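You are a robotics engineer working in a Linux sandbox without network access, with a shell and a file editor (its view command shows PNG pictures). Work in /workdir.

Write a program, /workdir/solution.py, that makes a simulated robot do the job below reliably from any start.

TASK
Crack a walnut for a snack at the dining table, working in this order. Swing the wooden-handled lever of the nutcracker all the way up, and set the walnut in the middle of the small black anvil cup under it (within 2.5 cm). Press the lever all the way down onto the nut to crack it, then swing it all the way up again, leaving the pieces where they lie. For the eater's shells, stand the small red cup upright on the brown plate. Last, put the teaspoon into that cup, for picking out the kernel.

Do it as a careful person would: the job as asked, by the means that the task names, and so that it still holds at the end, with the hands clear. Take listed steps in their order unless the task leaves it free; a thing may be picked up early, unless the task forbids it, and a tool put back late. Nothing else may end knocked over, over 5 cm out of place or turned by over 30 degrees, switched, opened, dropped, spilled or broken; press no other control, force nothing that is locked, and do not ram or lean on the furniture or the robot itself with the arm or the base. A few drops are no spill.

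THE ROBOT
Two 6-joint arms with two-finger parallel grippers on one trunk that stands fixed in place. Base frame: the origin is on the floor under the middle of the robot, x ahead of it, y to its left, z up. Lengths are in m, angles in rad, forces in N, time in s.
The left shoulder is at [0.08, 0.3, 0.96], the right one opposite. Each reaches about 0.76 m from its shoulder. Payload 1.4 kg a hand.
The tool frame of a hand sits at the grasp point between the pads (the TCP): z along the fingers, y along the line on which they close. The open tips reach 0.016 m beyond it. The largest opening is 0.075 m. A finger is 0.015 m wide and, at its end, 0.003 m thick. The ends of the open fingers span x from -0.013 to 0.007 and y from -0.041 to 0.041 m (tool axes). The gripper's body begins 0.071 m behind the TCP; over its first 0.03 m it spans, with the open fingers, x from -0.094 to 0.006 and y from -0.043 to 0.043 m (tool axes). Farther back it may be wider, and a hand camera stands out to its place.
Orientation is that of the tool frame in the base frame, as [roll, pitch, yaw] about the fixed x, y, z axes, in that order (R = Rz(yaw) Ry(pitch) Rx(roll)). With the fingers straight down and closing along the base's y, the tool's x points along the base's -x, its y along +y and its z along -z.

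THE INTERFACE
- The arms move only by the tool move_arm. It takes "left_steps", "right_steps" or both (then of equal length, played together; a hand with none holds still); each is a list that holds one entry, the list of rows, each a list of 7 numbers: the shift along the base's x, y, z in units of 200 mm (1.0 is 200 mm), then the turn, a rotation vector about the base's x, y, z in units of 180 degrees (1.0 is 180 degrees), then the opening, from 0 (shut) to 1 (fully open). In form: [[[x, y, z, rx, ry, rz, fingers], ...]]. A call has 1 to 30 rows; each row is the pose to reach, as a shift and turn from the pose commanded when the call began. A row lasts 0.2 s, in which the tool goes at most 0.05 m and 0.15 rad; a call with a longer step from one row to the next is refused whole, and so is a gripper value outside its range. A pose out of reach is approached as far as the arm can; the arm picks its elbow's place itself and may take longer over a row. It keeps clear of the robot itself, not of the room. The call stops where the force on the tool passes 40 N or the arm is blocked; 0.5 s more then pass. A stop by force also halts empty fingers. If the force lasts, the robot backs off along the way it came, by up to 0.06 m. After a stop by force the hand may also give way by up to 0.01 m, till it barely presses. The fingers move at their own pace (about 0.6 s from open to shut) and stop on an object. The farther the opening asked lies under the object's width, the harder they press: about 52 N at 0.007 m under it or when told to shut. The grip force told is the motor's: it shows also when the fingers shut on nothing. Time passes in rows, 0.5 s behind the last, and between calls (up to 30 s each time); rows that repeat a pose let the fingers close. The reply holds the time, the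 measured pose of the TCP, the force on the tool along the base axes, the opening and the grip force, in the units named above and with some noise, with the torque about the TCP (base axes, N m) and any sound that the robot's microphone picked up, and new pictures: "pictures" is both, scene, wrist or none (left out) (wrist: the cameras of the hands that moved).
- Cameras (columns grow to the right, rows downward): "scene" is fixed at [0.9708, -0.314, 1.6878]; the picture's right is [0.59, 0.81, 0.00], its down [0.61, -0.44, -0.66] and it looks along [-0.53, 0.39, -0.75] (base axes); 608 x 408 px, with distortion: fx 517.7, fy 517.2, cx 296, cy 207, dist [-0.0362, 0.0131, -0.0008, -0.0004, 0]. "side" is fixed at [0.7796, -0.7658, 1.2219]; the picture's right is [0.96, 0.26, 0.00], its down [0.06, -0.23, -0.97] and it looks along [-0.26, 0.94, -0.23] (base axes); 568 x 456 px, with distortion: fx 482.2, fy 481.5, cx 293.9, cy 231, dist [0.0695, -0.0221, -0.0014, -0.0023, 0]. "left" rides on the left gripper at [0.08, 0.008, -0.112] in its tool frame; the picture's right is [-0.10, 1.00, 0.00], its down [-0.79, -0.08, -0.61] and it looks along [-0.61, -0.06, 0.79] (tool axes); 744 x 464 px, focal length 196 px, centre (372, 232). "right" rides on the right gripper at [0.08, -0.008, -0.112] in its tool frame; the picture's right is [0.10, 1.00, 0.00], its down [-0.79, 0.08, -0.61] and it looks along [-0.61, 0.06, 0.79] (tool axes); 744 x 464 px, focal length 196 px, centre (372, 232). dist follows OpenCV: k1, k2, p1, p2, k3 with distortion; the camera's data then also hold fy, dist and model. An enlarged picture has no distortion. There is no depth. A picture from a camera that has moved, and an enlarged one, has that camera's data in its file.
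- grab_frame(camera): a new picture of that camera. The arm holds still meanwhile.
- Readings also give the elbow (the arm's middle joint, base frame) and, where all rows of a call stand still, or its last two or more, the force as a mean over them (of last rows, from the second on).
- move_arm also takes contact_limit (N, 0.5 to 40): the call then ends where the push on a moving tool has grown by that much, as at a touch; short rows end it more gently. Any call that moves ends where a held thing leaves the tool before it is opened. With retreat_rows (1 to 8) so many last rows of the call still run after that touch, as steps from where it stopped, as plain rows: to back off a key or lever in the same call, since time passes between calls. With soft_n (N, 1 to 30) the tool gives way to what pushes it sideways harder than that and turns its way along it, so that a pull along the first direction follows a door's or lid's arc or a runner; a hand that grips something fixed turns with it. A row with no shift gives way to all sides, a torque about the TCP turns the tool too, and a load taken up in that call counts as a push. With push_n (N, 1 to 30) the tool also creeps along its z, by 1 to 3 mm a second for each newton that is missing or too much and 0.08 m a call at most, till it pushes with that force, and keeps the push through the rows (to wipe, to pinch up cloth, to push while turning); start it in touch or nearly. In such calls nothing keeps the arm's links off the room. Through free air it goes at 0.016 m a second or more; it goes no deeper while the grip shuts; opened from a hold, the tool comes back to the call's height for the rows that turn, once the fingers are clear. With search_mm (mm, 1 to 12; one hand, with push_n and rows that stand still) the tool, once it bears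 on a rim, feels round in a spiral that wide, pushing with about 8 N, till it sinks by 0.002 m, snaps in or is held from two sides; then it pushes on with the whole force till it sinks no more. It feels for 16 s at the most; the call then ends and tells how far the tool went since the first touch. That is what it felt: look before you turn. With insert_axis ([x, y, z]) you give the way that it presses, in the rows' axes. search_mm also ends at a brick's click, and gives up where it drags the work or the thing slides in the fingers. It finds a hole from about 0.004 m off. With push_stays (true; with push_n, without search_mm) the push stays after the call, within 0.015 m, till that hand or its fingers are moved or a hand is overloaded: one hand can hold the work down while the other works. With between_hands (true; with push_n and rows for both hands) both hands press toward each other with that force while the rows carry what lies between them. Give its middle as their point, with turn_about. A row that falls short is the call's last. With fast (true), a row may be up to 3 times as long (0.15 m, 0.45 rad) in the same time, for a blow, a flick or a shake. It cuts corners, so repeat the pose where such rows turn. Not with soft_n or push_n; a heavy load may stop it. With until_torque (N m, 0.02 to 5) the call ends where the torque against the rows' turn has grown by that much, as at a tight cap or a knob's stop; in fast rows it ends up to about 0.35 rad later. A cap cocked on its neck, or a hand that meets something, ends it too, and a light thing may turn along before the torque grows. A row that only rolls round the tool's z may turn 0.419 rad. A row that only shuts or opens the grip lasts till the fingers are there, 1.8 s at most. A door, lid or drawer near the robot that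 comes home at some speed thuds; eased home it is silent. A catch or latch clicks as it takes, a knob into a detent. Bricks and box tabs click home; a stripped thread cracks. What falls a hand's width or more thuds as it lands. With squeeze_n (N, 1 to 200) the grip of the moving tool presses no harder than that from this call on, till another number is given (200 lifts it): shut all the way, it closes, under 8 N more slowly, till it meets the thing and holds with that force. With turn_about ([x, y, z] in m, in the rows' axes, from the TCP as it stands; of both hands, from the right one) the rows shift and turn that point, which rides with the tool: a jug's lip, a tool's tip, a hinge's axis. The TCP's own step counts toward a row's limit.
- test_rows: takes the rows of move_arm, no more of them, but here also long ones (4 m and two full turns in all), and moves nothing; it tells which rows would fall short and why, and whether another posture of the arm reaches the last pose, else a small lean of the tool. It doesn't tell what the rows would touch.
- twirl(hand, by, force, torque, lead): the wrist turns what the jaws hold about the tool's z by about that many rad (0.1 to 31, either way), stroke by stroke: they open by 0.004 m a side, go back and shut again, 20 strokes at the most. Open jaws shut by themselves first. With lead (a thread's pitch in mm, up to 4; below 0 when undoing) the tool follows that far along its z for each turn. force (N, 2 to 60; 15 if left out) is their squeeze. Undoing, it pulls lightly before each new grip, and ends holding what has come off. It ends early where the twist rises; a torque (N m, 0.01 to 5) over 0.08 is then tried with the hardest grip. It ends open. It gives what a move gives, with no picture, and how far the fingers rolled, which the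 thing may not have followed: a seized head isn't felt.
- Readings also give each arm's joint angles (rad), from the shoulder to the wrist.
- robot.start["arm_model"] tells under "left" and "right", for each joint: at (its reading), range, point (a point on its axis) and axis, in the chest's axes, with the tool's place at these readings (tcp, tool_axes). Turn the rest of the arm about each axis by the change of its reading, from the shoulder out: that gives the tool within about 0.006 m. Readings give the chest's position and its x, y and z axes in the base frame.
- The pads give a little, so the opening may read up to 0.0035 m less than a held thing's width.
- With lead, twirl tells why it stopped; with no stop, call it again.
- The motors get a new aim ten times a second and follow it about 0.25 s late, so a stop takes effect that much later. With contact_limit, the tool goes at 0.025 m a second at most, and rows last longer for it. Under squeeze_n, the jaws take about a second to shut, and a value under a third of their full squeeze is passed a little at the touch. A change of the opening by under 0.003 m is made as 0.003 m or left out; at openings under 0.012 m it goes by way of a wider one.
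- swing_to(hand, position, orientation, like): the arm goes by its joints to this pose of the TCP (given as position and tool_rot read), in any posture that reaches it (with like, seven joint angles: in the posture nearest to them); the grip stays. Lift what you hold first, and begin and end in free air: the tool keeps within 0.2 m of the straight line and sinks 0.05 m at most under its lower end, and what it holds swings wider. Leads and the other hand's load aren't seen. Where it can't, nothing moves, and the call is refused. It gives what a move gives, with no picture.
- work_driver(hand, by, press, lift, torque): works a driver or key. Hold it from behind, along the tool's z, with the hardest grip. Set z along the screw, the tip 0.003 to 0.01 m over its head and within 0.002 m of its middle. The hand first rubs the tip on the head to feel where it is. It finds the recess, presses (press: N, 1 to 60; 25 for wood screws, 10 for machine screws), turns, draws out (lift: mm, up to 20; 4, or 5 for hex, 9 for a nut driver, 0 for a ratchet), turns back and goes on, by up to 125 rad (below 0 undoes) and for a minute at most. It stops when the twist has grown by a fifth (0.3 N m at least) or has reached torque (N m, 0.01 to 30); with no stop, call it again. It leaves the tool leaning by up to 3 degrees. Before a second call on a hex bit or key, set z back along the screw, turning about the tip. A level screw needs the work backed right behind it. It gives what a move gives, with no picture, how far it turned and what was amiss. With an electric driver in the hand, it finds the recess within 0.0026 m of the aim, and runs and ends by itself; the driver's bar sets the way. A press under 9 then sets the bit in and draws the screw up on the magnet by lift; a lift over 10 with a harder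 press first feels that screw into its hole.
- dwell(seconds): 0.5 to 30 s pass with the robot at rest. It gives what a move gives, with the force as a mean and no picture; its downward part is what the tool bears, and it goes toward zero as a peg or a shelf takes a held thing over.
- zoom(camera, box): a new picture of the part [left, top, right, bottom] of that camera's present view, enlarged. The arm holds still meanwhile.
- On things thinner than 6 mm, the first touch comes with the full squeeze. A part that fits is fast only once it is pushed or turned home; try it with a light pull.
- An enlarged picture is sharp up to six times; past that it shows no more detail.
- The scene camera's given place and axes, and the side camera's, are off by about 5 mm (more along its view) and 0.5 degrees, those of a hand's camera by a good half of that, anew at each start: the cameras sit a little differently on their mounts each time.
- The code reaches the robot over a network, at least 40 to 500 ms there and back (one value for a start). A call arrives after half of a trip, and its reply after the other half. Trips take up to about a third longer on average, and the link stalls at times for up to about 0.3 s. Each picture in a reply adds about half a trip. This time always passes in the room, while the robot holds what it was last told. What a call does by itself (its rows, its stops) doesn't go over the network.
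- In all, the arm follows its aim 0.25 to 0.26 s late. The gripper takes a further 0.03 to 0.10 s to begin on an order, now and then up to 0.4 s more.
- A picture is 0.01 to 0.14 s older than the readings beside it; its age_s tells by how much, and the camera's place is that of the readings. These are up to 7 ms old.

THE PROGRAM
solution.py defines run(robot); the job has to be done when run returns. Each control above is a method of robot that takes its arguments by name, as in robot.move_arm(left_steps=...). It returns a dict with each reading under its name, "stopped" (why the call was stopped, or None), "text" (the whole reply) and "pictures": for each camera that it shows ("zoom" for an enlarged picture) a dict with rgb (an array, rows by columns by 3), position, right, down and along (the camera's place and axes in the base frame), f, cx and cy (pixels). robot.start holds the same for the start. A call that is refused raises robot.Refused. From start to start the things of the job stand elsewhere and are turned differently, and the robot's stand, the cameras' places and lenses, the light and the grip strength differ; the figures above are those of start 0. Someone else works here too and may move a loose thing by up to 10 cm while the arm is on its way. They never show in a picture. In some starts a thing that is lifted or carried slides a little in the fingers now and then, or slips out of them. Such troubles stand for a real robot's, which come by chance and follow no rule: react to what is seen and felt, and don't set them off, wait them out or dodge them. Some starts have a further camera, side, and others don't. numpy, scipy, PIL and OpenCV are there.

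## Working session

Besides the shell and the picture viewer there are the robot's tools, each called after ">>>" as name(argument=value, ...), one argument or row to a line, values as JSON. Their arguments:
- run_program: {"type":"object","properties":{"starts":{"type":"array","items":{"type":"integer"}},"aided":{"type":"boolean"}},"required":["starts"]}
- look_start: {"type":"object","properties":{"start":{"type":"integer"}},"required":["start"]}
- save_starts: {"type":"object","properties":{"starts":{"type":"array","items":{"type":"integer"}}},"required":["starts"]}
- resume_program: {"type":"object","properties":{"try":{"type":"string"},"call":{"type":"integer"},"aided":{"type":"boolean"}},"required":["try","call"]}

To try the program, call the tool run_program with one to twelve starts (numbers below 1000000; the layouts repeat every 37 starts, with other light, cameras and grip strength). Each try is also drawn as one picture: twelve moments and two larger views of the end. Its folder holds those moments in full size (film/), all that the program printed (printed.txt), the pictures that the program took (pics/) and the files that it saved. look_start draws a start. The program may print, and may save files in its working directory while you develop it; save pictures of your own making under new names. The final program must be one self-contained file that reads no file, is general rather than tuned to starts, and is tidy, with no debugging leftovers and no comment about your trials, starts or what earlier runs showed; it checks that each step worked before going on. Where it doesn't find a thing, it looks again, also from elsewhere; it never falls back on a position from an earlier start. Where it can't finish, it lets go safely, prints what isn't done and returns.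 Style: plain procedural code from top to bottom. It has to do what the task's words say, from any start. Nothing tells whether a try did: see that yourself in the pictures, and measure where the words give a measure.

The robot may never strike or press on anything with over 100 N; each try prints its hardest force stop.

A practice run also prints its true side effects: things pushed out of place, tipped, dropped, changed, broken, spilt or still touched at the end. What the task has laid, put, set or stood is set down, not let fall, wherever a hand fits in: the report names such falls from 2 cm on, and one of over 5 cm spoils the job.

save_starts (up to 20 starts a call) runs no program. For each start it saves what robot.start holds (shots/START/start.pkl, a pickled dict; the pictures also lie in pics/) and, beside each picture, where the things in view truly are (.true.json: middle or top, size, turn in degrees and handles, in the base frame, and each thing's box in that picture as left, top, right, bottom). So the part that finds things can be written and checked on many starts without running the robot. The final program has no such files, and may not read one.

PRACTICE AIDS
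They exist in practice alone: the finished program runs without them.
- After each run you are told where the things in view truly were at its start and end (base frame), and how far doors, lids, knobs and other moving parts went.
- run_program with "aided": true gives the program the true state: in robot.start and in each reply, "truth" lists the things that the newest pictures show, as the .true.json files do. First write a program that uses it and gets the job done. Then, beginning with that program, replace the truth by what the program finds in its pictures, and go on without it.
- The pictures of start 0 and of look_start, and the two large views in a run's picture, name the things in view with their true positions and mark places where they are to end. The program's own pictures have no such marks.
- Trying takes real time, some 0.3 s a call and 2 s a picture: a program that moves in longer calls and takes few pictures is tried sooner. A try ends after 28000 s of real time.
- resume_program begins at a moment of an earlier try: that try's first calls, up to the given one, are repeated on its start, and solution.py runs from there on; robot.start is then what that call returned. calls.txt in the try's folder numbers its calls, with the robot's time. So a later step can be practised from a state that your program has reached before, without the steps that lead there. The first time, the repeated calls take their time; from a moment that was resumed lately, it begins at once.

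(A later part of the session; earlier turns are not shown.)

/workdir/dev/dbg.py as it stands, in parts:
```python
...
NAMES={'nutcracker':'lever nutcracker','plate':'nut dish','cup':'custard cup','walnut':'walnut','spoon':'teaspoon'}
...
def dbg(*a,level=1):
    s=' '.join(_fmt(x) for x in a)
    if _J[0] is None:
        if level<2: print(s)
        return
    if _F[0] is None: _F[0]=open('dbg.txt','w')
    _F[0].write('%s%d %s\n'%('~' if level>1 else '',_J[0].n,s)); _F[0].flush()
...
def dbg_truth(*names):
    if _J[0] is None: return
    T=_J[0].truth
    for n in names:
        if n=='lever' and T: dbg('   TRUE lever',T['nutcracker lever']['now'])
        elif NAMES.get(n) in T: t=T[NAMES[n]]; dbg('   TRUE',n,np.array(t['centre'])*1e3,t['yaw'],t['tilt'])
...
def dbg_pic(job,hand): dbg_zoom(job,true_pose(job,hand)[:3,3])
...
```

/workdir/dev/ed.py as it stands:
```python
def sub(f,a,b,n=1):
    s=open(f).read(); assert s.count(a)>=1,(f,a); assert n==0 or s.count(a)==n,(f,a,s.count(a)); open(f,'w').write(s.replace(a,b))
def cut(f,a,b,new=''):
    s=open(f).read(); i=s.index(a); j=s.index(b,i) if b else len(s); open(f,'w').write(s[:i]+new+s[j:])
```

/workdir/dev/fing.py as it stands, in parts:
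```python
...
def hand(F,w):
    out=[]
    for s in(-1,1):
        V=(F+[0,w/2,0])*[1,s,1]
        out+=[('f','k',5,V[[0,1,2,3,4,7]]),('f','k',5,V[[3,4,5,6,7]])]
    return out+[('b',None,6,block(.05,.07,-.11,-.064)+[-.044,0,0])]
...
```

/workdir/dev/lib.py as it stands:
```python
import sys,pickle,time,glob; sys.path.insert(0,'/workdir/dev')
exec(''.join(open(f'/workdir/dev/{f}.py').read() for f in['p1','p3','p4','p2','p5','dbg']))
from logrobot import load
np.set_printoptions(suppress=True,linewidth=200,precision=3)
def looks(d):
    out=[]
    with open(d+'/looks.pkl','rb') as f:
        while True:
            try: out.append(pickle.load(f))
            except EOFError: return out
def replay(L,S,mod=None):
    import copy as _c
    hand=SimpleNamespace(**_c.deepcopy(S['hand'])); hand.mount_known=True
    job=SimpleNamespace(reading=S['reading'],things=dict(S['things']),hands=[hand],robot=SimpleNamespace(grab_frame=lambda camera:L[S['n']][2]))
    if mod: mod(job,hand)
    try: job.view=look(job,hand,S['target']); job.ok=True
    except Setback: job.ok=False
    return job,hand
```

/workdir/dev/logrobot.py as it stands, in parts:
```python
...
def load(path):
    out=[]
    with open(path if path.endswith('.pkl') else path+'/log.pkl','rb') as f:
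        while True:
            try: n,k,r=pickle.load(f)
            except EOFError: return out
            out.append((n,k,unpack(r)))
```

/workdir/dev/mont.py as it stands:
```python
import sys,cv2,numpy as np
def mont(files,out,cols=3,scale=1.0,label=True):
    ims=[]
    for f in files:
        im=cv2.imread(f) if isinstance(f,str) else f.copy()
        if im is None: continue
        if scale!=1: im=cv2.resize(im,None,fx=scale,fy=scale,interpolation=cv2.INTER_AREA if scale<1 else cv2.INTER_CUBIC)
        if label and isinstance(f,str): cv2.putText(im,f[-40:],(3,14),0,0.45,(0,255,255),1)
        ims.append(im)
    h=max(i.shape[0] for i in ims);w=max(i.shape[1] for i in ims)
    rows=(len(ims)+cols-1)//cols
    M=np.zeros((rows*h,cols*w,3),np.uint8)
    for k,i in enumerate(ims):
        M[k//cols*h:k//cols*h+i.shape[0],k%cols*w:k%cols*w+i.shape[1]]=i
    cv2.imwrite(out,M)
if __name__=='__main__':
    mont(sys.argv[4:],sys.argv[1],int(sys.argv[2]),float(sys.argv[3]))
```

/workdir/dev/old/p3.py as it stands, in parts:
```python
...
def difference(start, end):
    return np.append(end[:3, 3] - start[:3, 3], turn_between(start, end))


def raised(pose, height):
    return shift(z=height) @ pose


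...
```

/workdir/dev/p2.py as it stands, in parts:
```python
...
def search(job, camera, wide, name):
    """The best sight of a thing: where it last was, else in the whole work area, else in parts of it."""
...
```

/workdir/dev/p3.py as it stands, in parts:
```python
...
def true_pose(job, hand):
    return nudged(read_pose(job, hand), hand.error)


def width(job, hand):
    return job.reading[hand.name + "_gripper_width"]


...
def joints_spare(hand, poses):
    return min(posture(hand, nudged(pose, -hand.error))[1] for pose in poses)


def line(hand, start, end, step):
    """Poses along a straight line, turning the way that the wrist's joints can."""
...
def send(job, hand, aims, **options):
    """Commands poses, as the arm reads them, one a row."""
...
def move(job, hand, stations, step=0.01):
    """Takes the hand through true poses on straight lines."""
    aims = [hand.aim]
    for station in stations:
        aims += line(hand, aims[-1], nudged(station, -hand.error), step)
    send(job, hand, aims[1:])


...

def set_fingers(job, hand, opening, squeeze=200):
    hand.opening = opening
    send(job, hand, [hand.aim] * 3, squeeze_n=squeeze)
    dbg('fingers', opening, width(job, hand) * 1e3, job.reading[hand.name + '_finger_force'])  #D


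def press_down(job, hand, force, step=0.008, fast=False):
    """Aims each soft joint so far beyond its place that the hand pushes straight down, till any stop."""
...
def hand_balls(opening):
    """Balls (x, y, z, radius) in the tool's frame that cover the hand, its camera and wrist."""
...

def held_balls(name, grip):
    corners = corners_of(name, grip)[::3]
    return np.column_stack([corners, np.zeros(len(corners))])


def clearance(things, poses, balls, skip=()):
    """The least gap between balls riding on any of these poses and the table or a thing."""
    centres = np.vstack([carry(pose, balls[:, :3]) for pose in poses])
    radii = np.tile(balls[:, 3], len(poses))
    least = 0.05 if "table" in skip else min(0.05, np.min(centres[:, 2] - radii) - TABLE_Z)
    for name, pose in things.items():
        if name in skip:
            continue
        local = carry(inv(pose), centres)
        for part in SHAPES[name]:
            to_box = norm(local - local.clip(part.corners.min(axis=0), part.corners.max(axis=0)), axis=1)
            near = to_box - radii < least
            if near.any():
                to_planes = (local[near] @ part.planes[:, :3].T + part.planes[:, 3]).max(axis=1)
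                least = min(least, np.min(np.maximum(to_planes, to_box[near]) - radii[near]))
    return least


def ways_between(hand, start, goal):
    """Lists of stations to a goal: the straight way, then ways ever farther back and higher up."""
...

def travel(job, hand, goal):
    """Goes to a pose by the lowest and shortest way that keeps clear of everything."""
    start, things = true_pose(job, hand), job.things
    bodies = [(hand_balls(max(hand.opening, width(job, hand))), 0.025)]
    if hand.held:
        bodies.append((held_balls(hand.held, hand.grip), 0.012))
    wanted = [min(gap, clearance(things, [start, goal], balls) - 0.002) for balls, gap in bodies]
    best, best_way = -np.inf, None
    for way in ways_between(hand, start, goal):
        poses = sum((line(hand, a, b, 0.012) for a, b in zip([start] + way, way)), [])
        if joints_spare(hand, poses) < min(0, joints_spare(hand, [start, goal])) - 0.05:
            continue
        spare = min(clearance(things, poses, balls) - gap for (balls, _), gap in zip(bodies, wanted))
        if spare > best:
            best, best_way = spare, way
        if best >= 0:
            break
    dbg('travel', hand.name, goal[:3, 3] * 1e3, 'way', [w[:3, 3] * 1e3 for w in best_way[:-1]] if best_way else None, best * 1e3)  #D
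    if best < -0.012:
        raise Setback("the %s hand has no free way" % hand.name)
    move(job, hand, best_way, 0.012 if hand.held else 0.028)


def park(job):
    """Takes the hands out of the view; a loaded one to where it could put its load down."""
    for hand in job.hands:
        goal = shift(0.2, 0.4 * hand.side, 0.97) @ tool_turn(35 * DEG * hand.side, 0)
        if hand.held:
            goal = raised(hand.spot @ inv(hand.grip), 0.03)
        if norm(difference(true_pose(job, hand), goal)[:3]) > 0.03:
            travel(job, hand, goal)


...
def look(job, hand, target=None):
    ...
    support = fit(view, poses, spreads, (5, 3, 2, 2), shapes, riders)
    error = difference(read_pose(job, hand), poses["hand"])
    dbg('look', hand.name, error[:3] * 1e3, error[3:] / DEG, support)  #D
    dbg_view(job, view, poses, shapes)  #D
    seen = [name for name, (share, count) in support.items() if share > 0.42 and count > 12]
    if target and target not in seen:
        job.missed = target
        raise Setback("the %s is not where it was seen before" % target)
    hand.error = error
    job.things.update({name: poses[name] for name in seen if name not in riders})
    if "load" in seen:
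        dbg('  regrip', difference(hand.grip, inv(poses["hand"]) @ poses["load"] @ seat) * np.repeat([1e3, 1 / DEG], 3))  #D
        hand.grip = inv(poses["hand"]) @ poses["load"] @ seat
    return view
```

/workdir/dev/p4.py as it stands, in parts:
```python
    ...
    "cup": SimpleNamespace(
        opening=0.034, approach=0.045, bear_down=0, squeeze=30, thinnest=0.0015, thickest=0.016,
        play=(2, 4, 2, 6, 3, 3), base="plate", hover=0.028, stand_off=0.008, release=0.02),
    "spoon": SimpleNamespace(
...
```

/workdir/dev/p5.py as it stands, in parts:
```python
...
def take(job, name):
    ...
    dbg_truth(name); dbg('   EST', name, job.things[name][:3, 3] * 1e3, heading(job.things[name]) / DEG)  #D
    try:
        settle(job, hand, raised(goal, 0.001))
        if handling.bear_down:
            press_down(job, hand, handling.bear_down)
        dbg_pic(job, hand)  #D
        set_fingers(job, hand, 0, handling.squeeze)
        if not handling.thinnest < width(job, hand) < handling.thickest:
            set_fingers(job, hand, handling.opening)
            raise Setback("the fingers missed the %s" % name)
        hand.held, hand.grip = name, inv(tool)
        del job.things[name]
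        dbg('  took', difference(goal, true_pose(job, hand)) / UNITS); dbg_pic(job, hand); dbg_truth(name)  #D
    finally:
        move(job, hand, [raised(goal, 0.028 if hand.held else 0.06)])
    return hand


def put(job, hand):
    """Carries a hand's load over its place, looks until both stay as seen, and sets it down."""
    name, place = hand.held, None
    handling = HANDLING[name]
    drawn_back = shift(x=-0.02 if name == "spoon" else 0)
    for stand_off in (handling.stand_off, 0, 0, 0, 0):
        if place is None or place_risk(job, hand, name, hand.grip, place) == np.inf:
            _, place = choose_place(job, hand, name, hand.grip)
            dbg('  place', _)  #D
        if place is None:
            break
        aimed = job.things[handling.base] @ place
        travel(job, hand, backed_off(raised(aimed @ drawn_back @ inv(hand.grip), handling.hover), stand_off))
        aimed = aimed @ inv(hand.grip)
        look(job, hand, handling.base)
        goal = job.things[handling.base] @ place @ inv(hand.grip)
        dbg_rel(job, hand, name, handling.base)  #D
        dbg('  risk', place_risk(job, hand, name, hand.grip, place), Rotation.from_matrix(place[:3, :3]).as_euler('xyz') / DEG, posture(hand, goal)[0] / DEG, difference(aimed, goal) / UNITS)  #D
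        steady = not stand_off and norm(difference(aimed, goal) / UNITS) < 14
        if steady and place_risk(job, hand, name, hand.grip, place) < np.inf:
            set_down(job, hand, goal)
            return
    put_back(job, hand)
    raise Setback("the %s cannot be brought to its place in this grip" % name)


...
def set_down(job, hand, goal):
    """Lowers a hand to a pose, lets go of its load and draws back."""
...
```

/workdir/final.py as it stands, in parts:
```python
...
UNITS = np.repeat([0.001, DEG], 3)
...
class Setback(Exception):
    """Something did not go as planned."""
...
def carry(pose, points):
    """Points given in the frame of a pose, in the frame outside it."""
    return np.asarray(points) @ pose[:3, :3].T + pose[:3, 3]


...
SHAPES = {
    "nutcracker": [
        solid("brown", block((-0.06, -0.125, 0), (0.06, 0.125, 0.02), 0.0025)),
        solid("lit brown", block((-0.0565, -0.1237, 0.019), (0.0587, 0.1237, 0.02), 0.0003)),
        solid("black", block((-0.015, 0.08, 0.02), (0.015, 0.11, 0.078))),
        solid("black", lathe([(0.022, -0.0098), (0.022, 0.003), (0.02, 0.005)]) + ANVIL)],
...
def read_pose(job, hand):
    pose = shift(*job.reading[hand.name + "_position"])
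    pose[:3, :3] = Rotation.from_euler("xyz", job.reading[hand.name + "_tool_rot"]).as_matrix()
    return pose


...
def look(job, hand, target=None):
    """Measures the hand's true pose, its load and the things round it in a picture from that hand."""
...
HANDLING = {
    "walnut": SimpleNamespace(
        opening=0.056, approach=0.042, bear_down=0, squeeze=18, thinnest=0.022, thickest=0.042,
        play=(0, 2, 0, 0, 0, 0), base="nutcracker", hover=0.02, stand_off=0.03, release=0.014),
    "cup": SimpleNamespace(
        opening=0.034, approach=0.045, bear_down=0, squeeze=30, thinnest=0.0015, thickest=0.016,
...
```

```bash
cd /workdir/dev; cat > sl.py <<'EOF'
exec(open('/workdir/dev/lib.py').read())
import re,logrobot
logrobot.unpack=lambda r:r
for d in sorted(sum([glob.glob('/workdir/runs/'+a) for a in sys.argv[2:]],[])):
    L=load(d); name=None
    for l in open(d+'/dbg.txt'):
        m=re.match(r'(\d+) grip (\w+) (left|right)',l) or re.match(r'(\d+) stopover (\w+) (left|right)',l)
        if m: name,h=m[2],m[3]
        m=re.match(r'(\d+)   took',l)
        if m and name==sys.argv[1]:
            out=[]; hand=SimpleNamespace(name=h); r0=None; big=False
            for n,k,r in L[int(m[1]):]:
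                if n!='move_arm' or h+'_steps' not in k: continue
                if k[h+'_steps'][0][-1][6]>0: break
                t=[t for t in r['truth'] if t['name']==NAMES[name]]
                if not t: continue
                t=t[0]; rel=carry(inv(read_pose(SimpleNamespace(reading=r),hand)),t['centre'])
                if r0 is None: r0=rel; w0=r[h+'_gripper_width']
                out.append('w%.1f d%.0f z%.0f t%d'%(r[h+'_gripper_width']*1e3,norm(rel-r0)*1e3,t['centre'][2]*1e3,t['tilt']))
                big|=norm(rel-r0)>0.012 or abs(w0-r[h+'_gripper_width'])>0.001
                if r[h+'_gripper_width']<0.001: break
            print(d[-11:],'!' if big else ' ',' | '.join(out[:4]+out[4:][-1:]))
EOF
export OMP_NUM_THREADS=1; python sl.py cup '02[789]_*' '030_*'; python sl.py walnut '02[789]_*' '030_*' | grep '!';  echo; python sl.py spoon '02[789]_*' '030_*' | grep '!'
```

```text
027_start40   w7.0 d0 z784 t1 | w6.7 d3 z798 t4 | w6.7 d8 z818 t4 | w6.7 d9 z813 t2 | w6.7 d8 z788 t0
027_start41   w8.9 d0 z783 t1 | w8.5 d2 z800 t2 | w8.5 d3 z816 t3 | w8.5 d4 z811 t2 | w8.5 d3 z788 t1
027_start42 ! w9.7 d0 z783 t1 | w8.6 d4 z792 t4 | w8.6 d5 z811 t5 | w8.6 d6 z809 t3 | w8.6 d5 z788 t1
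027_start43   w7.0 d0 z783 t0 | w6.8 d2 z798 t3 | w6.8 d1 z821 t2 | w6.8 d2 z811 t2 | w6.8 d1 z788 t0
027_start45   w6.2 d0 z785 t3 | w6.2 d2 z796 t5 | w6.2 d2 z816 t6 | w6.2 d2 z813 t3 | w6.2 d2 z788 t0
027_start46   w4.0 d0 z784 t2 | w3.7 d1 z798 t5 | w3.7 d6 z819 t6 | w3.7 d5 z814 t2 | w3.7 d4 z788 t1
027_start47   w8.8 d0 z783 t0 | w8.4 d1 z802 t2 | w8.4 d5 z822 t2 | w8.4 d5 z813 t2 | w8.4 d4 z788 t1
027_start48   w5.8 d0 z783 t1 | w5.8 d2 z796 t4 | w5.8 d5 z816 t5 | w5.8 d5 z811 t2 | w5.8 d5 z788 t0
027_start49   w9.7 d0 z783 t0 | w9.0 d4 z794 t3 | w9.0 d5 z811 t4 | w9.0 d6 z809 t3 | w9.0 d5 z789 t1
027_start50   w3.4 d0 z785 t3 | w3.4 d2 z796 t5 | w3.4 d3 z817 t6 | w3.4 d4 z811 t3 | w3.4 d3 z788 t0
027_start51   w4.6 d0 z783 t1 | w4.6 d2 z801 t2 | w3.7 d10 z817 t5 | w3.7 d12 z811 t2 | w3.7 d11 z789 t1
028_start42 ! w9.8 d0 z783 t1 | w8.8 d4 z795 t5 | w8.8 d5 z811 t5 | w8.6 d5 z808 t2 | w8.8 d4 z788 t1
028_start44   w9.2 d0 z783 t0 | w8.9 d3 z800 t3 | w8.9 d4 z817 t3 | w8.9 d5 z811 t2 | w8.9 d4 z788 t1
028_start52 ! w10.6 d0 z783 t0 | w9.8 d5 z791 t4 | w9.2 d6 z810 t8 | w9.2 d7 z809 t2 | w9.2 d6 z788 t0
028_start53   w9.6 d0 z783 t1 | w8.8 d2 z803 t3 | w8.8 d5 z820 t3 | w8.8 d4 z817 t2 | w8.8 d5 z789 t1
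028_start54   w8.9 d0 z783 t0 | w8.2 d4 z794 t3 | w8.2 d5 z811 t4 | w8.2 d5 z809 t3 | w8.2 d5 z788 t0
028_start55 ! w9.2 d0 z783 t1 | w7.9 d5 z794 t5 | w6.8 d7 z812 t6 | w6.8 d6 z811 t1 | w4.6 d6 z790 t4
028_start56   w9.4 d0 z783 t0 | w8.8 d5 z795 t3 | w8.8 d5 z815 t4 | w8.8 d6 z810 t2 | w8.7 d5 z789 t2
028_start57   w9.3 d0 z783 t0 | w9.0 d4 z797 t2 | w9.0 d6 z812 t4 | w9.0 d7 z808 t2 | w8.6 d7 z788 t0
028_start58   w8.6 d0 z783 t0 | w8.4 d3 z799 t2 | w8.4 d3 z818 t3 | w8.4 d4 z814 t1 | w8.4 d3 z788 t1
028_start59   w8.6 d0 z783 t0 | w8.6 d2 z799 t2 | w8.4 d5 z817 t3 | w8.4 d6 z812 t2 | w8.4 d7 z788 t1
028_start60   w4.1 d0 z784 t1 | w3.8 d3 z793 t4 | w3.8 d4 z812 t4 | w3.8 d4 z809 t3 | w3.8 d4 z788 t1
028_start61   w8.0 d0 z783 t1 | w7.8 d2 z798 t3 | w7.8 d3 z819 t3 | w7.8 d3 z817 t1 | w7.8 d3 z788 t1
029_start62   w8.3 d0 z784 t2 | w8.3 d2 z799 t2 | w8.3 d3 z816 t2 | w8.3 d4 z811 t1 | w8.3 d4 z788 t1
029_start63 ! w3.4 d0 z784 t3 | w3.4 d2 z795 t5 | w3.4 d18 z813 t8 | w3.4 d25 z811 t3 | w3.4 d23 z789 t2
029_start64   w7.8 d0 z783 t0 | w7.6 d2 z800 t3 | w7.6 d2 z821 t3 | w7.4 d3 z813 t2 | w7.4 d4 z788 t1
029_start65   w10.0 d0 z783 t0 | w9.5 d3 z792 t3 | w9.5 d4 z814 t4 | w9.5 d5 z810 t2 | w9.5 d4 z788 t1
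029_start66   w10.2 d0 z783 t1 | w9.8 d3 z796 t4 | w9.6 d5 z815 t4 | w9.6 d4 z810 t2 | w9.5 d3 z788 t0
029_start67   w7.2 d0 z783 t0 | w7.0 d3 z797 t3 | w6.8 d3 z818 t3 | w6.8 d4 z812 t2 | w6.8 d4 z788 t1
029_start68   w7.3 d0 z783 t0 | w7.0 d3 z797 t2 | w7.0 d4 z816 t3 | w7.0 d4 z812 t2 | w7.0 d3 z789 t1
029_start69 ! w8.2 d0 z783 t0 | w6.9 d5 z791 t6 | w6.9 d7 z809 t6 | w6.9 d7 z809 t3 | w6.9 d6 z789 t1
029_start70 ! w10.2 d0 z783 t0 | w8.5 d5 z793 t4 | w8.3 d4 z810 t5 | w8.3 d4 z816 t3 | w8.3 d3 z790 t3
029_start71   w6.2 d0 z784 t2 | w6.0 d2 z793 t5 | w6.0 d4 z814 t5 | w6.0 d4 z810 t2 | w6.0 d3 z789 t2
029_start73   w9.8 d0 z785 t3 | w9.7 d3 z796 t2 | w9.6 d5 z813 t4 | w9.5 d5 z809 t1 | w9.6 d5 z788 t1
030_start53 ! w9.6 d0 z783 t0 | w5.6 d21 z783 t0 | w3.2 d28 z791 t12 | w3.2 d25 z789 t9 | w3.2 d20 z785 t3
030_start72 ! w10.3 d0 z783 t0 | w9.8 d2 z797 t3 | w9.4 d4 z813 t4 | w9.4 d4 z812 t2 | w9.1 d5 z788 t1
030_start74   w9.3 d0 z783 t0 | w8.4 d5 z794 t5 | w8.4 d6 z812 t6 | w8.4 d6 z811 t1 | w8.4 d6 z789 t1
030_start75 ! w11.5 d0 z783 t1 | w10.6 d5 z790 t5 | w10.3 d9 z805 t5 | w10.3 d9 z807 t1 | w10.3 d7 z789 t2
030_start76   w5.9 d0 z785 t3 | w5.6 d3 z793 t6 | w5.6 d6 z810 t7 | w5.6 d6 z811 t3 | w5.6 d6 z788 t1
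030_start77   w8.5 d0 z783 t0 | w8.0 d3 z795 t3 | w8.0 d8 z818 t2 | w8.0 d9 z812 t2 | w8.0 d9 z788 t1
030_start78   w8.5 d0 z783 t0 | w8.3 d3 z798 t3 | w8.3 d4 z816 t3 | w8.3 d5 z810 t2 | w8.3 d5 z788 t1
030_start79   w8.9 d0 z783 t0 | w8.3 d5 z794 t4 | w8.3 d6 z812 t5 | w8.3 d6 z809 t2 | w8.3 d6 z788 t1
030_start80   w3.6 d0 z784 t2 | w3.4 d2 z797 t6 | w3.4 d3 z816 t6 | w3.4 d3 z811 t3 | w3.4 d3 z789 t2
030_start81   w9.0 d0 z783 t0 | w8.7 d3 z798 t3 | w8.4 d4 z816 t2 | w8.4 d5 z811 t2 | w8.4 d4 z788 t1
030_start82 ! w8.1 d0 z783 t1 | w6.9 d4 z793 t5 | w6.9 d5 z815 t5 | w6.9 d5 z811 t2 | w6.9 d4 z788 t1
030_start83   w3.6 d0 z785 t3 | w3.6 d3 z799 t5 | w3.6 d6 z819 t6 | w3.6 d5 z813 t3 | w3.6 d5 z788 t1
028_start56 ! w30.9 d0 z775 t14 | w30.9 d2 z795 t14 | w30.9 d14 z849 t16 | w30.9 d16 z832 t17 | w30.9 d15 z809 t17
028_start57 ! w32.3 d0 z775 t14 | w32.3 d1 z796 t15 | w32.3 d11 z851 t8 | w32.3 d13 z834 t9 | w32.3 d13 z809 t8
030_start72 ! w31.0 d0 z775 t14 | w31.0 d1 z794 t13 | w31.0 d14 z845 t23 | w31.0 d14 z832 t23 | w31.0 d14 z806 t22

027_start40 ! w5.5 d0 z762 t2 | w5.5 d2 z781 t2 | w5.5 d29 z861 t30 | w5.5 d31 z864 t32 | w5.5 d28 z811 t31
028_start44 ! w5.6 d0 z762 t2 | w5.6 d2 z786 t2 | w5.6 d13 z875 t41 | w5.6 d8 z856 t45 | w5.6 d8 z813 t43
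028_start59 ! w5.3 d0 z762 t2 | w0.0 d25 z762 t2
028_start59 ! w5.1 d0 z762 t2 | w5.1 d2 z785 t2 | w5.1 d12 z866 t31 | w5.1 d12 z864 t30 | w5.1 d12 z808 t29
029_start63 ! w5.7 d0 z762 t2 | w5.7 d2 z784 t2 | w5.7 d37 z866 t39 | w5.7 d40 z862 t41 | w5.7 d34 z815 t50
029_start70 ! w5.4 d0 z762 t3 | w5.4 d1 z780 t2 | w5.4 d15 z881 t37 | w5.4 d20 z867 t33 | w5.4 d15 z819 t32
030_start75 ! w5.3 d0 z762 t2 | w5.3 d1 z774 t2 | w5.3 d19 z882 t38 | w5.3 d21 z878 t43 | w5.3 d24 z823 t44
030_start77 ! w5.5 d0 z762 t2 | w5.5 d2 z777 t2 | w5.5 d29 z856 t29 | w5.5 d31 z866 t34 | w5.5 d29 z811 t31
030_start79 ! w5.0 d0 z762 t2 | w5.0 d1 z781 t2 | w0.0 d151 z782 t20
```

```bash
cd /workdir; for r in 027_start40 029_start63 030_start77 030_start75 029_start70; do echo $r; grep -v '^~' runs/$r/dbg.txt | grep -E "loa:|regrip|REL|TOUCH" | awk '/REL cup/{f=1} f' | sed 's/nut:.*loa:/loa:/' | cut -c1-140; done; python dev/mont.py dev/m.jpg 3 1 $(for r in 027_start40 029_start63 030_start77 030_start75; do n=$(grep "REL spoon" runs/$r/dbg.txt | sed -n 2p | cut -d' ' -f1); echo runs/$r/fit/$n.jpg; done) runs/029_start63/fit/$(grep "REL cup" runs/029_start63/dbg.txt | sed -n 2p | cut -d' ' -f1).jpg
```

```text
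027_start40
164    REL cup est [-15.0 -2.2 58.9] 2.71 2.82 true [-14.0 -2.0 58.0] 4 132
166 look left [-12.7 17.0 -15.1] [1.7 5.3 -1.1] loa:(0.921,144)
166   regrip [-0.4 -0.2 -0.9 -0.0 0.2 0.3]
166    REL cup est [-6.2 1.7 54.4] 0.564 -0.0612 true [-5.0 2.0 53.0] 2 129
174    REL cup est [2.1 -0.8 29.6] 0.604 -0.0235 true [4.0 2.0 28.0] 0 129
195 look left [-8.3 13.8 -19.4] [1.7 5.5 -1.3] loa:(0.837,87)
195   regrip [0.6 0.2 -0.6 -0.1 1.0 -0.0]
195    REL spoon est [31.3 -18.9 102.4] 31.4 166 true [30.0 -18.0 101.0] 30 166
197 look left [-9.3 13.5 -20.5] [1.6 5.6 -1.1] loa:(0.89,80)
197   regrip [-0.5 -0.5 -0.2 0.1 -0.9 0.0]
197    REL spoon est [42.7 -14.3 106.0] 33.9 165 true [41.0 -14.0 104.0] 32 165
202    REL spoon est [31.6 -8.3 52.2] 33.3 165 true [33.0 -7.0 51.0] 31 165
029_start63
140    REL cup est [-27.6 25.4 54.2] 6.52 -18.3 true [-27.0 24.0 53.0] 8 114
142 look left [-20.8 20.0 -24.4] [-2.2 7.9 3.0] loa:(0.872,147)
142   regrip [0.4 0.4 -0.7 0.1 0.4 0.9]
142    REL cup est [-3.8 12.9 53.6] 2.57 -15.8 true [-3.0 12.0 51.0] 3 118
153    REL cup est [3.5 -0.0 32.5] 0.933 -15 true [7.0 -3.0 29.0] 2 119
179 look left [-21.9 21.3 -23.7] [-0.6 7.3 3.4] loa:(0.745,74)
179   regrip [-6.3 0.3 -2.2 0.1 -0.7 0.0]
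179    REL spoon est [-11.2 27.3 111.6] 40.7 -91.6 true [-10.0 30.0 106.0] 39 -92
181 look left [-23.6 22.1 -25.3] [-1.4 6.7 2.5] pla:(0.948,162) cup:(0.878,92) loa:(0.832,67)
181   regrip [-3.1 -0.7 -5.9 0.8 -7.9 0.0]
181    REL spoon est [-1.2 46.7 110.1] 37 -95.7 true [3.0 53.0 102.0] 41 -90
189    REL spoon est [3.7 32.5 56.3] 44.3 -89.2 true [10.0 43.0 55.0] 50 -82
030_start77
148    REL cup est [-15.4 1.0 59.8] 1.62 12.9 true [-14.0 0.0 58.0] 2 141
150 look left [-11.7 -7.9 -14.1] [0.8 5.8 -1.1] loa:(0.967,139)
150   regrip [-0.7 0.2 -0.2 -0.4 0.1 -0.8]
150    REL cup est [-6.8 1.0 53.4] 0.821 15.3 true [-5.0 0.0 52.0] 2 142
158    REL cup est [1.0 0.2 29.1] 0.287 15.1 true [2.0 0.0 28.0] 1 142
180 look left [-5.3 -5.8 -18.4] [1.4 5.8 -0.8] loa:(0.716,96)
180   regrip [2.4 0.9 1.0 -0.3 3.4 -0.0]
180    REL spoon est [29.6 -20.7 96.6] 28.8 166 true [28.0 -20.0 96.0] 29 166
182 look left [-5.2 -6.2 -19.8] [1.4 5.7 -0.3] loa:(0.873,87)
182   regrip [-1.2 -0.5 -0.2 0.3 -3.1 0.0]
182    REL spoon est [46.9 -12.6 107.3] 36.3 165 true [45.0 -13.0 106.0] 34 164
186    REL spoon est [30.6 -8.5 51.1] 33.2 165 true [30.0 -8.0 51.0] 31 164
030_start75
156    REL cup est [-18.6 -1.6 46.9] 4.41 5.92 true [-16.0 -1.0 45.0] 5 124
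158 look left [-6.2 -7.6 7.8] [-1.3 -3.6 -0.9] loa:(0.796,139)
158   regrip [0.3 -0.1 0.4 0.3 0.4 -0.3]
158    REL cup est [-13.2 1.6 48.5] 1.87 0.317 true [-11.0 2.0 47.0] 1 118
165    REL cup est [-7.5 0.4 29.1] 0.0753 -0.0758 true [-6.0 1.0 29.0] 2 118
185 look left [-6.4 -10.0 9.4] [-1.0 -4.0 -1.4] pla:(0.967,128) cup:(0.837,118) loa:(0.611,92)
185   regrip [2.5 0.2 -1.1 -0.5 5.0 -0.0]
185    REL spoon est [35.5 8.9 121.8] 35.1 177 true [39.0 10.0 122.0] 38 178
187 look left [-2.9 -6.1 11.3] [-1.0 -3.0 -0.9] pla:(0.953,92) cup:(0.947,112) loa:(0.595,92)
187   regrip [1.9 0.0 -0.4 -0.0 0.3 -0.0]
187    REL spoon est [46.6 7.7 116.1] 38.4 -179 true [47.0 8.0 117.0] 43 -179
196    REL spoon est [28.1 0.2 58.3] 39 180 true [25.0 1.0 63.0] 44 -179
029_start70
142    REL cup est [-19.8 2.1 51.0] 5.44 9.66 true [-19.0 1.0 50.0] 5 124
144 look left [10.0 -9.5 7.4] [1.0 -2.7 -2.8] loa:(0.739,132)
144   regrip [-0.8 0.6 -0.3 0.9 -1.1 -0.3]
144    REL cup est [-9.3 -0.8 57.5] 0.526 13.9 true [-8.0 -1.0 56.0] 3 130
155    REL cup est [-5.9 -0.4 29.9] 0.739 15.1 true [-4.0 0.0 30.0] 3 131
180 look left [5.2 -15.3 8.1] [1.8 -2.9 0.1] loa:(0.756,84)
180   regrip [-1.2 -0.6 -1.0 0.4 -4.6 -0.0]
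180    REL spoon est [33.5 -0.3 125.4] 43.9 164 true [31.0 2.0 121.0] 37 163
182 look left [16.3 -6.2 1.7] [2.0 -2.3 -1.2] loa:(0.718,86)
182   regrip [-0.4 0.3 0.7 0.1 -1.1 0.0]
182    REL spoon est [58.8 -4.4 110.9] 40.6 163 true [54.0 0.0 107.0] 33 165
189    REL spoon est [27.3 -7.1 56.5] 38.9 165 true [22.0 -14.0 59.0] 32 166
```

View /workdir/dev/m.jpg

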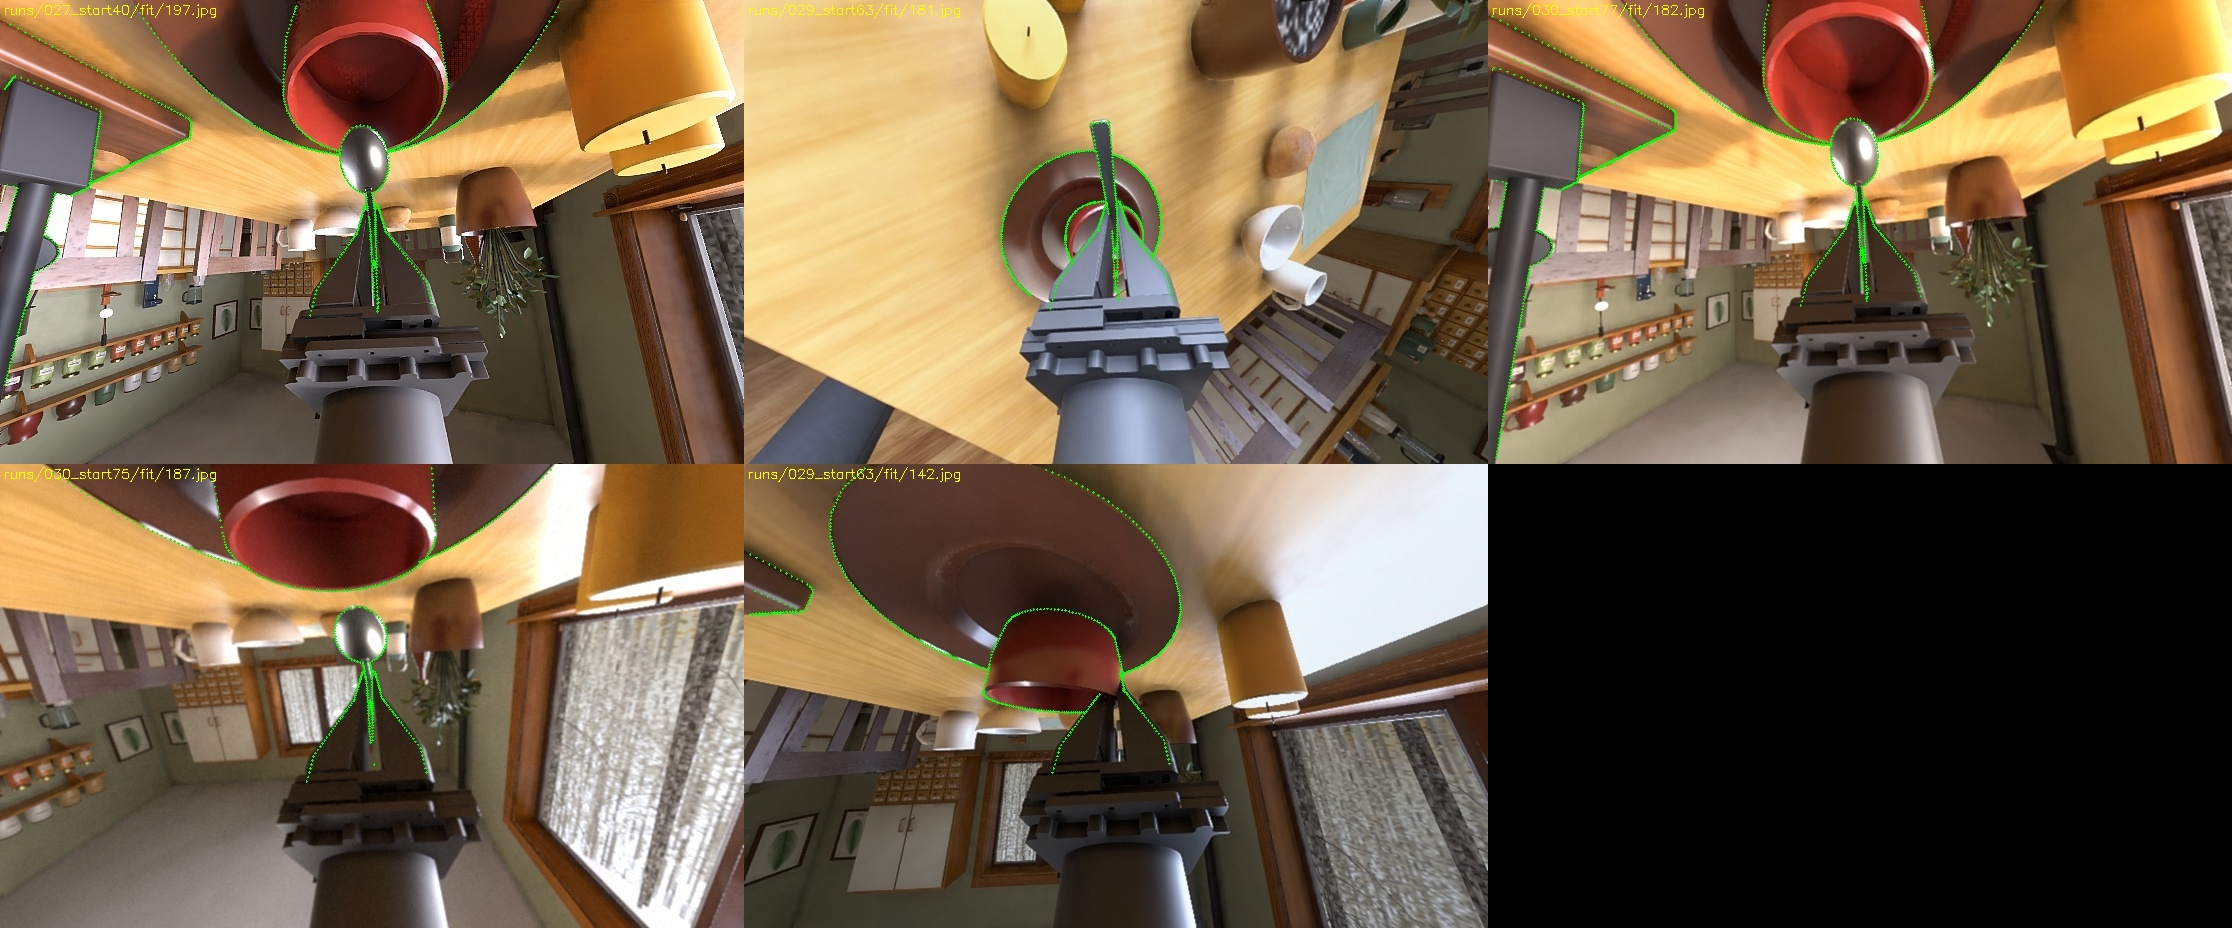

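```bash
cd /workdir/dev; cat > ld.py <<'EOF'
exec(open('/workdir/dev/lib.py').read())
import re
R={}
for d in sorted(glob.glob('/workdir/runs/029_*')+glob.glob('/workdir/runs/030_*')+glob.glob('/workdir/runs/028_*')):
    T=open(d+'/dbg.txt').read()
    for S in looks(d):
        if S['hand']['held']:
            m=re.search(r'\n%d look.*loa:\(([\d.e-]+),(\d+)'%S['n'],T)
            g=re.search(r'\n%d   regrip \[(.*)\]'%S['n'],T)
            g=np.array(g[1].split(),float) if g else np.zeros(6)
            R.setdefault(S['hand']['held'],[]).append((float(m[1]) if m else 0,round(norm(g[:3]),1),round(norm(g[3:]),1),d[-11:],S['n']))
for k,v in R.items():
    print(k,len(v),[np.percentile([a[i] for a in v],[0,5,25,50,95,100]) for i in range(3)]); print('  ',[(a[0],float(a[1]),a[3],a[4]) for a in sorted(v)[:7]])
d='/workdir/runs/030_start53'; L=load(d)
for play in [(2,4,2,6,3,3),(4,10,6,8,5,6),(6,12,6,18,9,9)]:
  HANDLING['cup'].play=play
  for S in looks(d):
    if S['hand']['held']=='cup': job,hand=replay(L,S)
EOF
OMP_NUM_THREADS=1 python ld.py | sed 's/nut:.*loa:/loa:/'
```

```text
walnut 70 [array([0.303, 0.37 , 0.47 , 0.528, 0.671, 0.711]), array([0.   , 0.   , 0.1  , 0.5  , 3.055, 3.4  ]), array([0., 0., 0., 0., 0., 0.])]
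   [(0.303, 0.0, '030_start76', 48), (0.34, 0.0, '030_start76', 46), (0.363, 0.0, '030_start72', 49), (0.367, 0.0, '030_start79', 47), (0.373, 0.0, '028_start56', 49), (0.376, 0.0, '029_start71', 46), (0.403, 0.0, '029_start70', 50)]
cup 71 [array([0.31 , 0.768, 0.859, 0.89 , 0.96 , 0.985]), array([ 0.  ,  0.2 ,  0.6 ,  1.5 ,  7.55, 23.7 ]), array([ 0.  ,  0.4 ,  0.85,  2.5 ,  6.85, 14.9 ])]
   [(0.31, 0.0, '030_start53', 163), (0.448, 0.0, '030_start53', 154), (0.51, 23.7, '030_start53', 173), (0.739, 1.0, '029_start70', 144), (0.796, 0.5, '030_start75', 158), (0.812, 4.2, '029_start62', 143), (0.812, 7.6, '030_start75', 156)]
spoon 68 [array([0.595, 0.638, 0.772, 0.845, 0.942, 0.95 ]), array([0.4  , 0.535, 1.   , 1.85 , 6.595, 7.3  ]), array([0.   , 0.035, 0.3  , 1.05 , 5.065, 7.9  ])]
   [(0.595, 1.9, '030_start75', 187), (0.611, 2.7, '030_start75', 185), (0.613, 1.2, '029_start69', 189), (0.621, 1.0, '029_start66', 186), (0.67, 1.7, '029_start66', 188), (0.681, 4.2, '028_start57', 188), (0.71, 4.0, '028_start57', 190)]
look left [-9.3 4.4 1.1] [-1.4 -0.7 1.7] loa:(0.448,157)
look left [-12.0 -0.4 3.1] [-1.7 -1.6 1.6] loa:(0.31,147)
look left [-12.0 1.3 3.2] [-1.6 -1.6 1.8] loa:(0.51,147)
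  regrip [23.4 -2.8 2.3 2.2 13.7 -5.3]
look left [-9.3 4.4 1.2] [-1.4 -0.7 1.8] loa:(0.851,157)
look left [-11.8 -0.3 3.2] [-1.7 -1.6 1.5] loa:(0.862,168)
  regrip [25.6 -2.3 7.7 2.7 6.8 -1.9]
look left [-11.8 1.3 3.2] [-1.6 -1.6 1.7] loa:(0.854,168)
  regrip [22.8 -0.8 10.6 2.0 2.4 -0.1]
look left [-9.3 4.4 1.2] [-1.4 -0.8 1.8] loa:(0.83,154)
look left [-11.8 -0.3 3.2] [-1.7 -1.6 1.5] loa:(0.888,168)
  regrip [25.6 -2.3 7.7 2.9 6.7 -1.8]
look left [-11.8 1.3 3.2] [-1.6 -1.6 1.7] loa:(0.848,168)
  regrip [22.8 -0.7 10.7 1.0 2.4 -1.0]
```

```bash
cd /workdir/dev; cat > /tmp/e5.py <<'EOF'
import sys; sys.path.insert(0,'/workdir/dev')
from ed import *
cut('p3.py','def held_balls(name, grip):','    least = 0.05 if','''def held_balls(name, grip):
    """Points all over a thing that sits in the tool at grip, as balls without size."""
    points = np.vstack([share * part.corners[::3] + (1 - share) * part.corners.mean(axis=0)
                        for part in SHAPES[name] for share in (0.1, 0.4, 0.7, 1)])
    return np.column_stack([carry(grip, points), np.zeros(len(points))])


def clearance(things, poses, balls, skip=(), margins=0.0):
    """The least gap, less each pose's margin, between balls riding on poses and the table or a thing."""
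    centres = np.vstack([carry(pose, balls[:, :3]) for pose in poses])
    radii = np.add.outer(np.broadcast_to(margins, len(poses)), balls[:, 3]).ravel()
''')
cut('p3.py','def travel(job, hand, goal):','def park(job):','''def free_way(job, hand, goal):
    """Stations and poses of the lowest, shortest way to a goal that keeps clear, and more so between its ends."""
    start, things = true_pose(job, hand), job.things
    bodies = [(hand_balls(max(hand.opening, width(job, hand))), 0.035)]
    if hand.held:
        bodies.append((held_balls(hand.held, hand.grip), 0.025))
    end_gaps = [[clearance(things, [end], balls) - 0.003 for end in (start, goal)] for balls, _ in bodies]
    best = -np.inf, None, None
    for way in ways_between(hand, start, goal):
        poses = sum((line(hand, a, b, 0.012) for a, b in zip([start] + way, way)), [])
        if joints_spare(hand, poses) < min(0, joints_spare(hand, [start, goal])) - 0.05:
            continue
        growth = 0.3 * norm(np.array(poses)[:, None, :3, 3] - [start[:3, 3], goal[:3, 3]], axis=2)
        spare = min(clearance(things, poses, balls, margins=(gaps + growth).min(axis=1).clip(max=enough))
                    for (balls, enough), gaps in zip(bodies, end_gaps))
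        best = max(best, (spare, way, poses), key=first)
        if spare >= 0:
            break
    dbg('travel', hand.name, start[:3, 3] * 1e3, 'way', [w[:3, 3] * 1e3 for w in best[1]] if best[1] else None, best[0] * 1e3)  #D
    if best[0] < -0.018:
        raise Setback("the %s hand has no free way" % hand.name)
    return best[1:]


def travel(job, hand, goal):
    """Goes to a pose by a free way; with a load in short legs, looking at it after each."""
    way, poses = free_way(job, hand, goal)
    for _ in range(6):
        if hand.held and len(poses) > 12:
            move(job, hand, poses[:9], 0.013)
            look(job, hand)
            way, poses = free_way(job, hand, goal)
    move(job, hand, way, 0.012 if hand.held else 0.028)


''')
cut('p3.py','def set_fingers(','    dbg(','''def set_fingers(job, hand, opening, squeeze=200):
    hand.opening = opening
    try:
        send(job, hand, [hand.aim] * 3, squeeze_n=squeeze)
    except Setback:  # a thing that shifts between the fingers stops the call
        send(job, hand, [hand.aim] * 3, squeeze_n=squeeze)
''')
sub('p3.py','''    hand.error = error
    job.things.update({name: poses[name] for name in seen if name not in riders})
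''','''    if target or sum(support[name][1] for name in seen if name not in riders) > 100:
        hand.error = error
        job.things.update({name: poses[name] for name in seen if name not in riders})
''')
sub('p4.py','play=(2, 4, 2, 6, 3, 3)','play=(4, 10, 6, 8, 5, 6)')
sub('p4.py','squeeze=30, thinnest=0.0015','squeeze=42, thinnest=0.0015')
cut('p5.py','''            set_fingers(job, hand, handling.opening)
            raise Setback("the fingers missed''','def put(job','''            raise Setback("the fingers missed the %s" % name)
    except Setback:
        set_fingers(job, hand, handling.opening)
        move(job, hand, [raised(goal, 0.06)])
        raise
    dbg('  took', difference(goal, true_pose(job, hand)) / UNITS); dbg_pic(job, hand); dbg_truth(name)  #D
    hand.held, hand.grip = name, inv(tool)
    lay = job.things.pop(name)
    move(job, hand, [raised(goal, 0.03)])
    look(job, hand)
    if norm((tool @ hand.grip)[:3, 3]) > 0.014:
        set_down(job, hand, lay @ inv(hand.grip))
        raise Setback("the %s slid in the fingers" % name)
    return hand


''')
EOF
python /tmp/e5.py; sh build.sh; cat sim.py; cat lk.sh lkc.py | head -50
```

```text
from lib import *
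import lib,json
def truth(s):
    T={}
    for f in glob.glob(f'/workdir/shots/{s}/pics/*.true.json'):
        for t in json.load(open(f))['things']: T.setdefault(t['name'],t)
    return T
notes=[]
def mydbg(*a,**k):
    if a[0]=='travel' and (a[-1]<-1): notes.append('%s:%s %.0f'%(cur[0],lib._fmt(a[2]),a[-1]))
    if a[0]=='grip': notes.append('%s %s %.2f'%(a[1][:3],(a[2] or '-')[0],a[3]))
    if a[0]=='stopover': notes.append('STOPOVER %s %s'%(a[2],lib._fmt(a[3:])))
    if a[0]=='=====': cur[0]=a[1]
cur=['']
lib.dbg=mydbg
def setpose(job,hand,p):
    job.reading[hand.name+'_position']=p[:3,3]; job.reading[hand.name+'_tool_rot']=Rotation.from_matrix(p[:3,:3]).as_euler('xyz')
def fsend(job,hand,aims,**o):
    for a,b in zip([hand.aim]+aims,aims):
        d=difference(a,b)
        if norm(d[:3])>.05 or norm(d[3:])>.15: notes.append('LONG %s %.3f %.3f'%(cur[0],norm(d[:3]),norm(d[3:])))
    if hand.held: top[hand.held]=max([top.get(hand.held,0)]+[corners_of(hand.held,nudged(a,hand.error)@hand.grip)[:,2].min()-TABLE_Z for a in aims])
    hand.aim=aims[-1]; setpose(job,hand,aims[-1])
    job.reading[hand.name+'_gripper_width']=hand.opening or {'walnut':.032,'cup':.01,'spoon':.005,'lever':.021}[cur[0].split()[-1]]
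def flook(job,hand,target=None): hand.error=hand.true_error
lib.send=fsend; lib.look=flook
def fpress(job,hand,f,*a,**k): pass
lib.press_down=fpress
for s in range(int(sys.argv[1]),37,int(sys.argv[2])):
    rng=np.random.default_rng(s+int(sys.argv[3])); st=pickle.load(open(f'/workdir/shots/{s}/start.pkl','rb'))
    job=new_job(SimpleNamespace(start=st,dwell=lambda seconds:job.reading)); job.things=truth_things(truth(s)); notes.clear(); top={}; t0=time.time()
    for h in job.hands: h.true_error=rng.normal(size=6)*np.repeat([.008,2.3*DEG],3)
    job.first_seen={n:p[:2,3].copy() for n,p in job.things.items() if n!='lever'}
    if len(sys.argv)>4:
        for n in ('walnut','cup','spoon'):
            for _ in range(50):
                a=rng.uniform(0,7); p=shift(*rng.uniform(.05,.1)*np.array([np.cos(a),np.sin(a),0]))@job.things[n]
                if p[0,3]>job.things['nutcracker'][0,3]-.17 and clearance(job.things,[raised(p,.003)],np.column_stack([np.vstack([corners_of(n,np.eye(4))*k for k in(1,.6,.3)]),np.zeros(3*len(corners_of(n,p)))]),[n,'table'])>.012: job.things[n]=p; break
    for step in ['raise the lever','place the walnut','crack the lever','crack the lever','raise the lever','place the cup','place the spoon']:
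      for k in range(3):
        try: park(job); do_step(job,step); park(job); break
        except Setback as e:
            if k==2: notes.append('FAIL %s: %s %s'%(step,e,job.things[step.split()[-1]][:2,3]))
            for h in job.hands: h.held=None; h.aim=shift(0.2, 0.4 * h.side, 0.97) @ tool_turn(35 * DEG * h.side, 0); setpose(job,h,h.aim)
    notes[:]=[n for n in dict.fromkeys(notes) if not (n[3]==' ' and float(n[6:])<1.2)]
    if not notes: continue
    print(s,'%.0fs'%(time.time()-t0),[round(v*1e3) for v in top.values()],'|'.join(n for n in notes if not (n[3]==' ' and float(n[6:])<.9)),flush=True)
export OMP_NUM_THREADS=1 OPENBLAS_NUM_THREADS=1; cd /workdir/dev
python lk.py 0 $1 $2 $3 & python lk.py 1 $1 $2 $3; wait
import pickle,sys,numpy as np
np.set_printoptions(suppress=True,precision=2,linewidth=200)
def ld(t): return {**pickle.load(open(f'/tmp/lk_{t}_0.pkl','rb')),**pickle.load(open(f'/tmp/lk_{t}_1.pkl','rb'))}
def m(v): return v[3][v[0]][0]
R=[ld(t) for t in sys.argv[1:]]
for t,A in zip(sys.argv[1:],R): print(t,len(A),'board',np.percentile([v[3]['nutcracker'][0] for v in A.values() if v[3]['nutcracker'][1]>50],[0,2,10,50]),'target',np.percentile([v[3][v[0]][0] for v in A.values()],[0,2,10,50]),'t',np.mean([v[4] for v in A.values()]))
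if len(R)>1:
    A,B=R[0],R[-1]; d=np.array([m(B[k])-m(A[k]) for k in B]); print('better',(d>.05).sum(),'worse',(d<-.05).sum())
    for k in B:
        if np.linalg.norm(A[k][1]-B[k][1])>6 or m(B[k])<.5: print(k,B[k][0],'%.2f %.2f'%(m(A[k]),m(B[k])),A[k][1].round(),B[k][1].round())
```

```bash
cd /workdir/dev; sed -i 's/    if not notes: continue/    pass/' sim.py; export OMP_NUM_THREADS=1 OPENBLAS_NUM_THREADS=1; (timeout 550 python sim.py 0 2 1 > o1.txt 2>&1 & timeout 550 python sim.py 1 2 1 > o2.txt 2>&1; wait); sort -n o1.txt o2.txt | cut -c1-260
```

```text
0 5s [69, 55, 88] 
1 30s [69, 55, 92] place the walnut:[498.3 -73.8 807.7] -4|place the walnut:[459.7 -63.5 821.7] -3|place the walnut:[534.3 -53.4 835.6] -3
2 3s [69, 55, 82] 
3 3s [69, 55, 79] 
4 6s [69, 55, 78] 
5 40s [69, 55, 86] place the walnut:[452.4 -24.9 807.7] -4|place the walnut:[404.1 -45.5 846.3] -4|place the walnut:[498.2 -45.5 846.3] -4|place the walnut:[473.8 -45.5 846.3] -4
6 30s [69, 55, 85] place the walnut:[366.7 205.9 807.7] -4|place the walnut:[347.2 124.8 838.6] -4|place the walnut:[413.0 104.5 846.3] -4
7 27s [69, 55, 87] place the walnut:[490.4 247.1 857.8] -2
8 4s [69, 55, 106] 
9 33s [69, 55, 82] place the walnut:[456.2 -162.1 807.7] -2|place the walnut:[350.3 -162.1 814.0] -1|place the walnut:[252.1 -162.1 814.0] -1
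10 15s [69, 55, 81] 
11 4s [69, 55, 80] 
12 4s [69, 55, 84] 
13 21s [69, 55, 85] place the walnut:[439.4 -102.9 807.7] -3|place the walnut:[499.7 -72.2 840.1] -3
14 5s [69, 55, 82] 
15 45s [69, 55, 89] place the walnut:[485.3 -27.2 807.7] -4|place the walnut:[428.1 -38.5 831.5] -4|place the walnut:[427.7 -45.5 846.3] -4|place the walnut:[533.5 -45.5 846.3] -4|place the walnut:[509.2 -45.5 846.3] -4
16 5s [69, 55, 89] 
17 5s [69, 55, 88] 
18 4s [67, 55, 82] 
19 3s [69, 55, 82] 
20 25s [69, 55, 85] 
21 5s [69, 55, 85] 
22 3s [69, 55, 83] 
23 4s [69, 55, 79] 
24 3s [69, 55, 81] 
25 25s [69, 55, 84] 
26 5s [69, 55, 112] 
27 4s [69, 55, 89] 
28 5s [69, 55, 95] 
29 5s [69, 55, 78] 
30 4s [69, 55, 83] 
31 5s [69, 55, 77] 
32 4s [69, 55, 86] 
33 4s [69, 55, 93] 
34 5s [69, 55, 81] 
35 5s [69, 55, 90] 
36 3s [67, 55, 82] 
```

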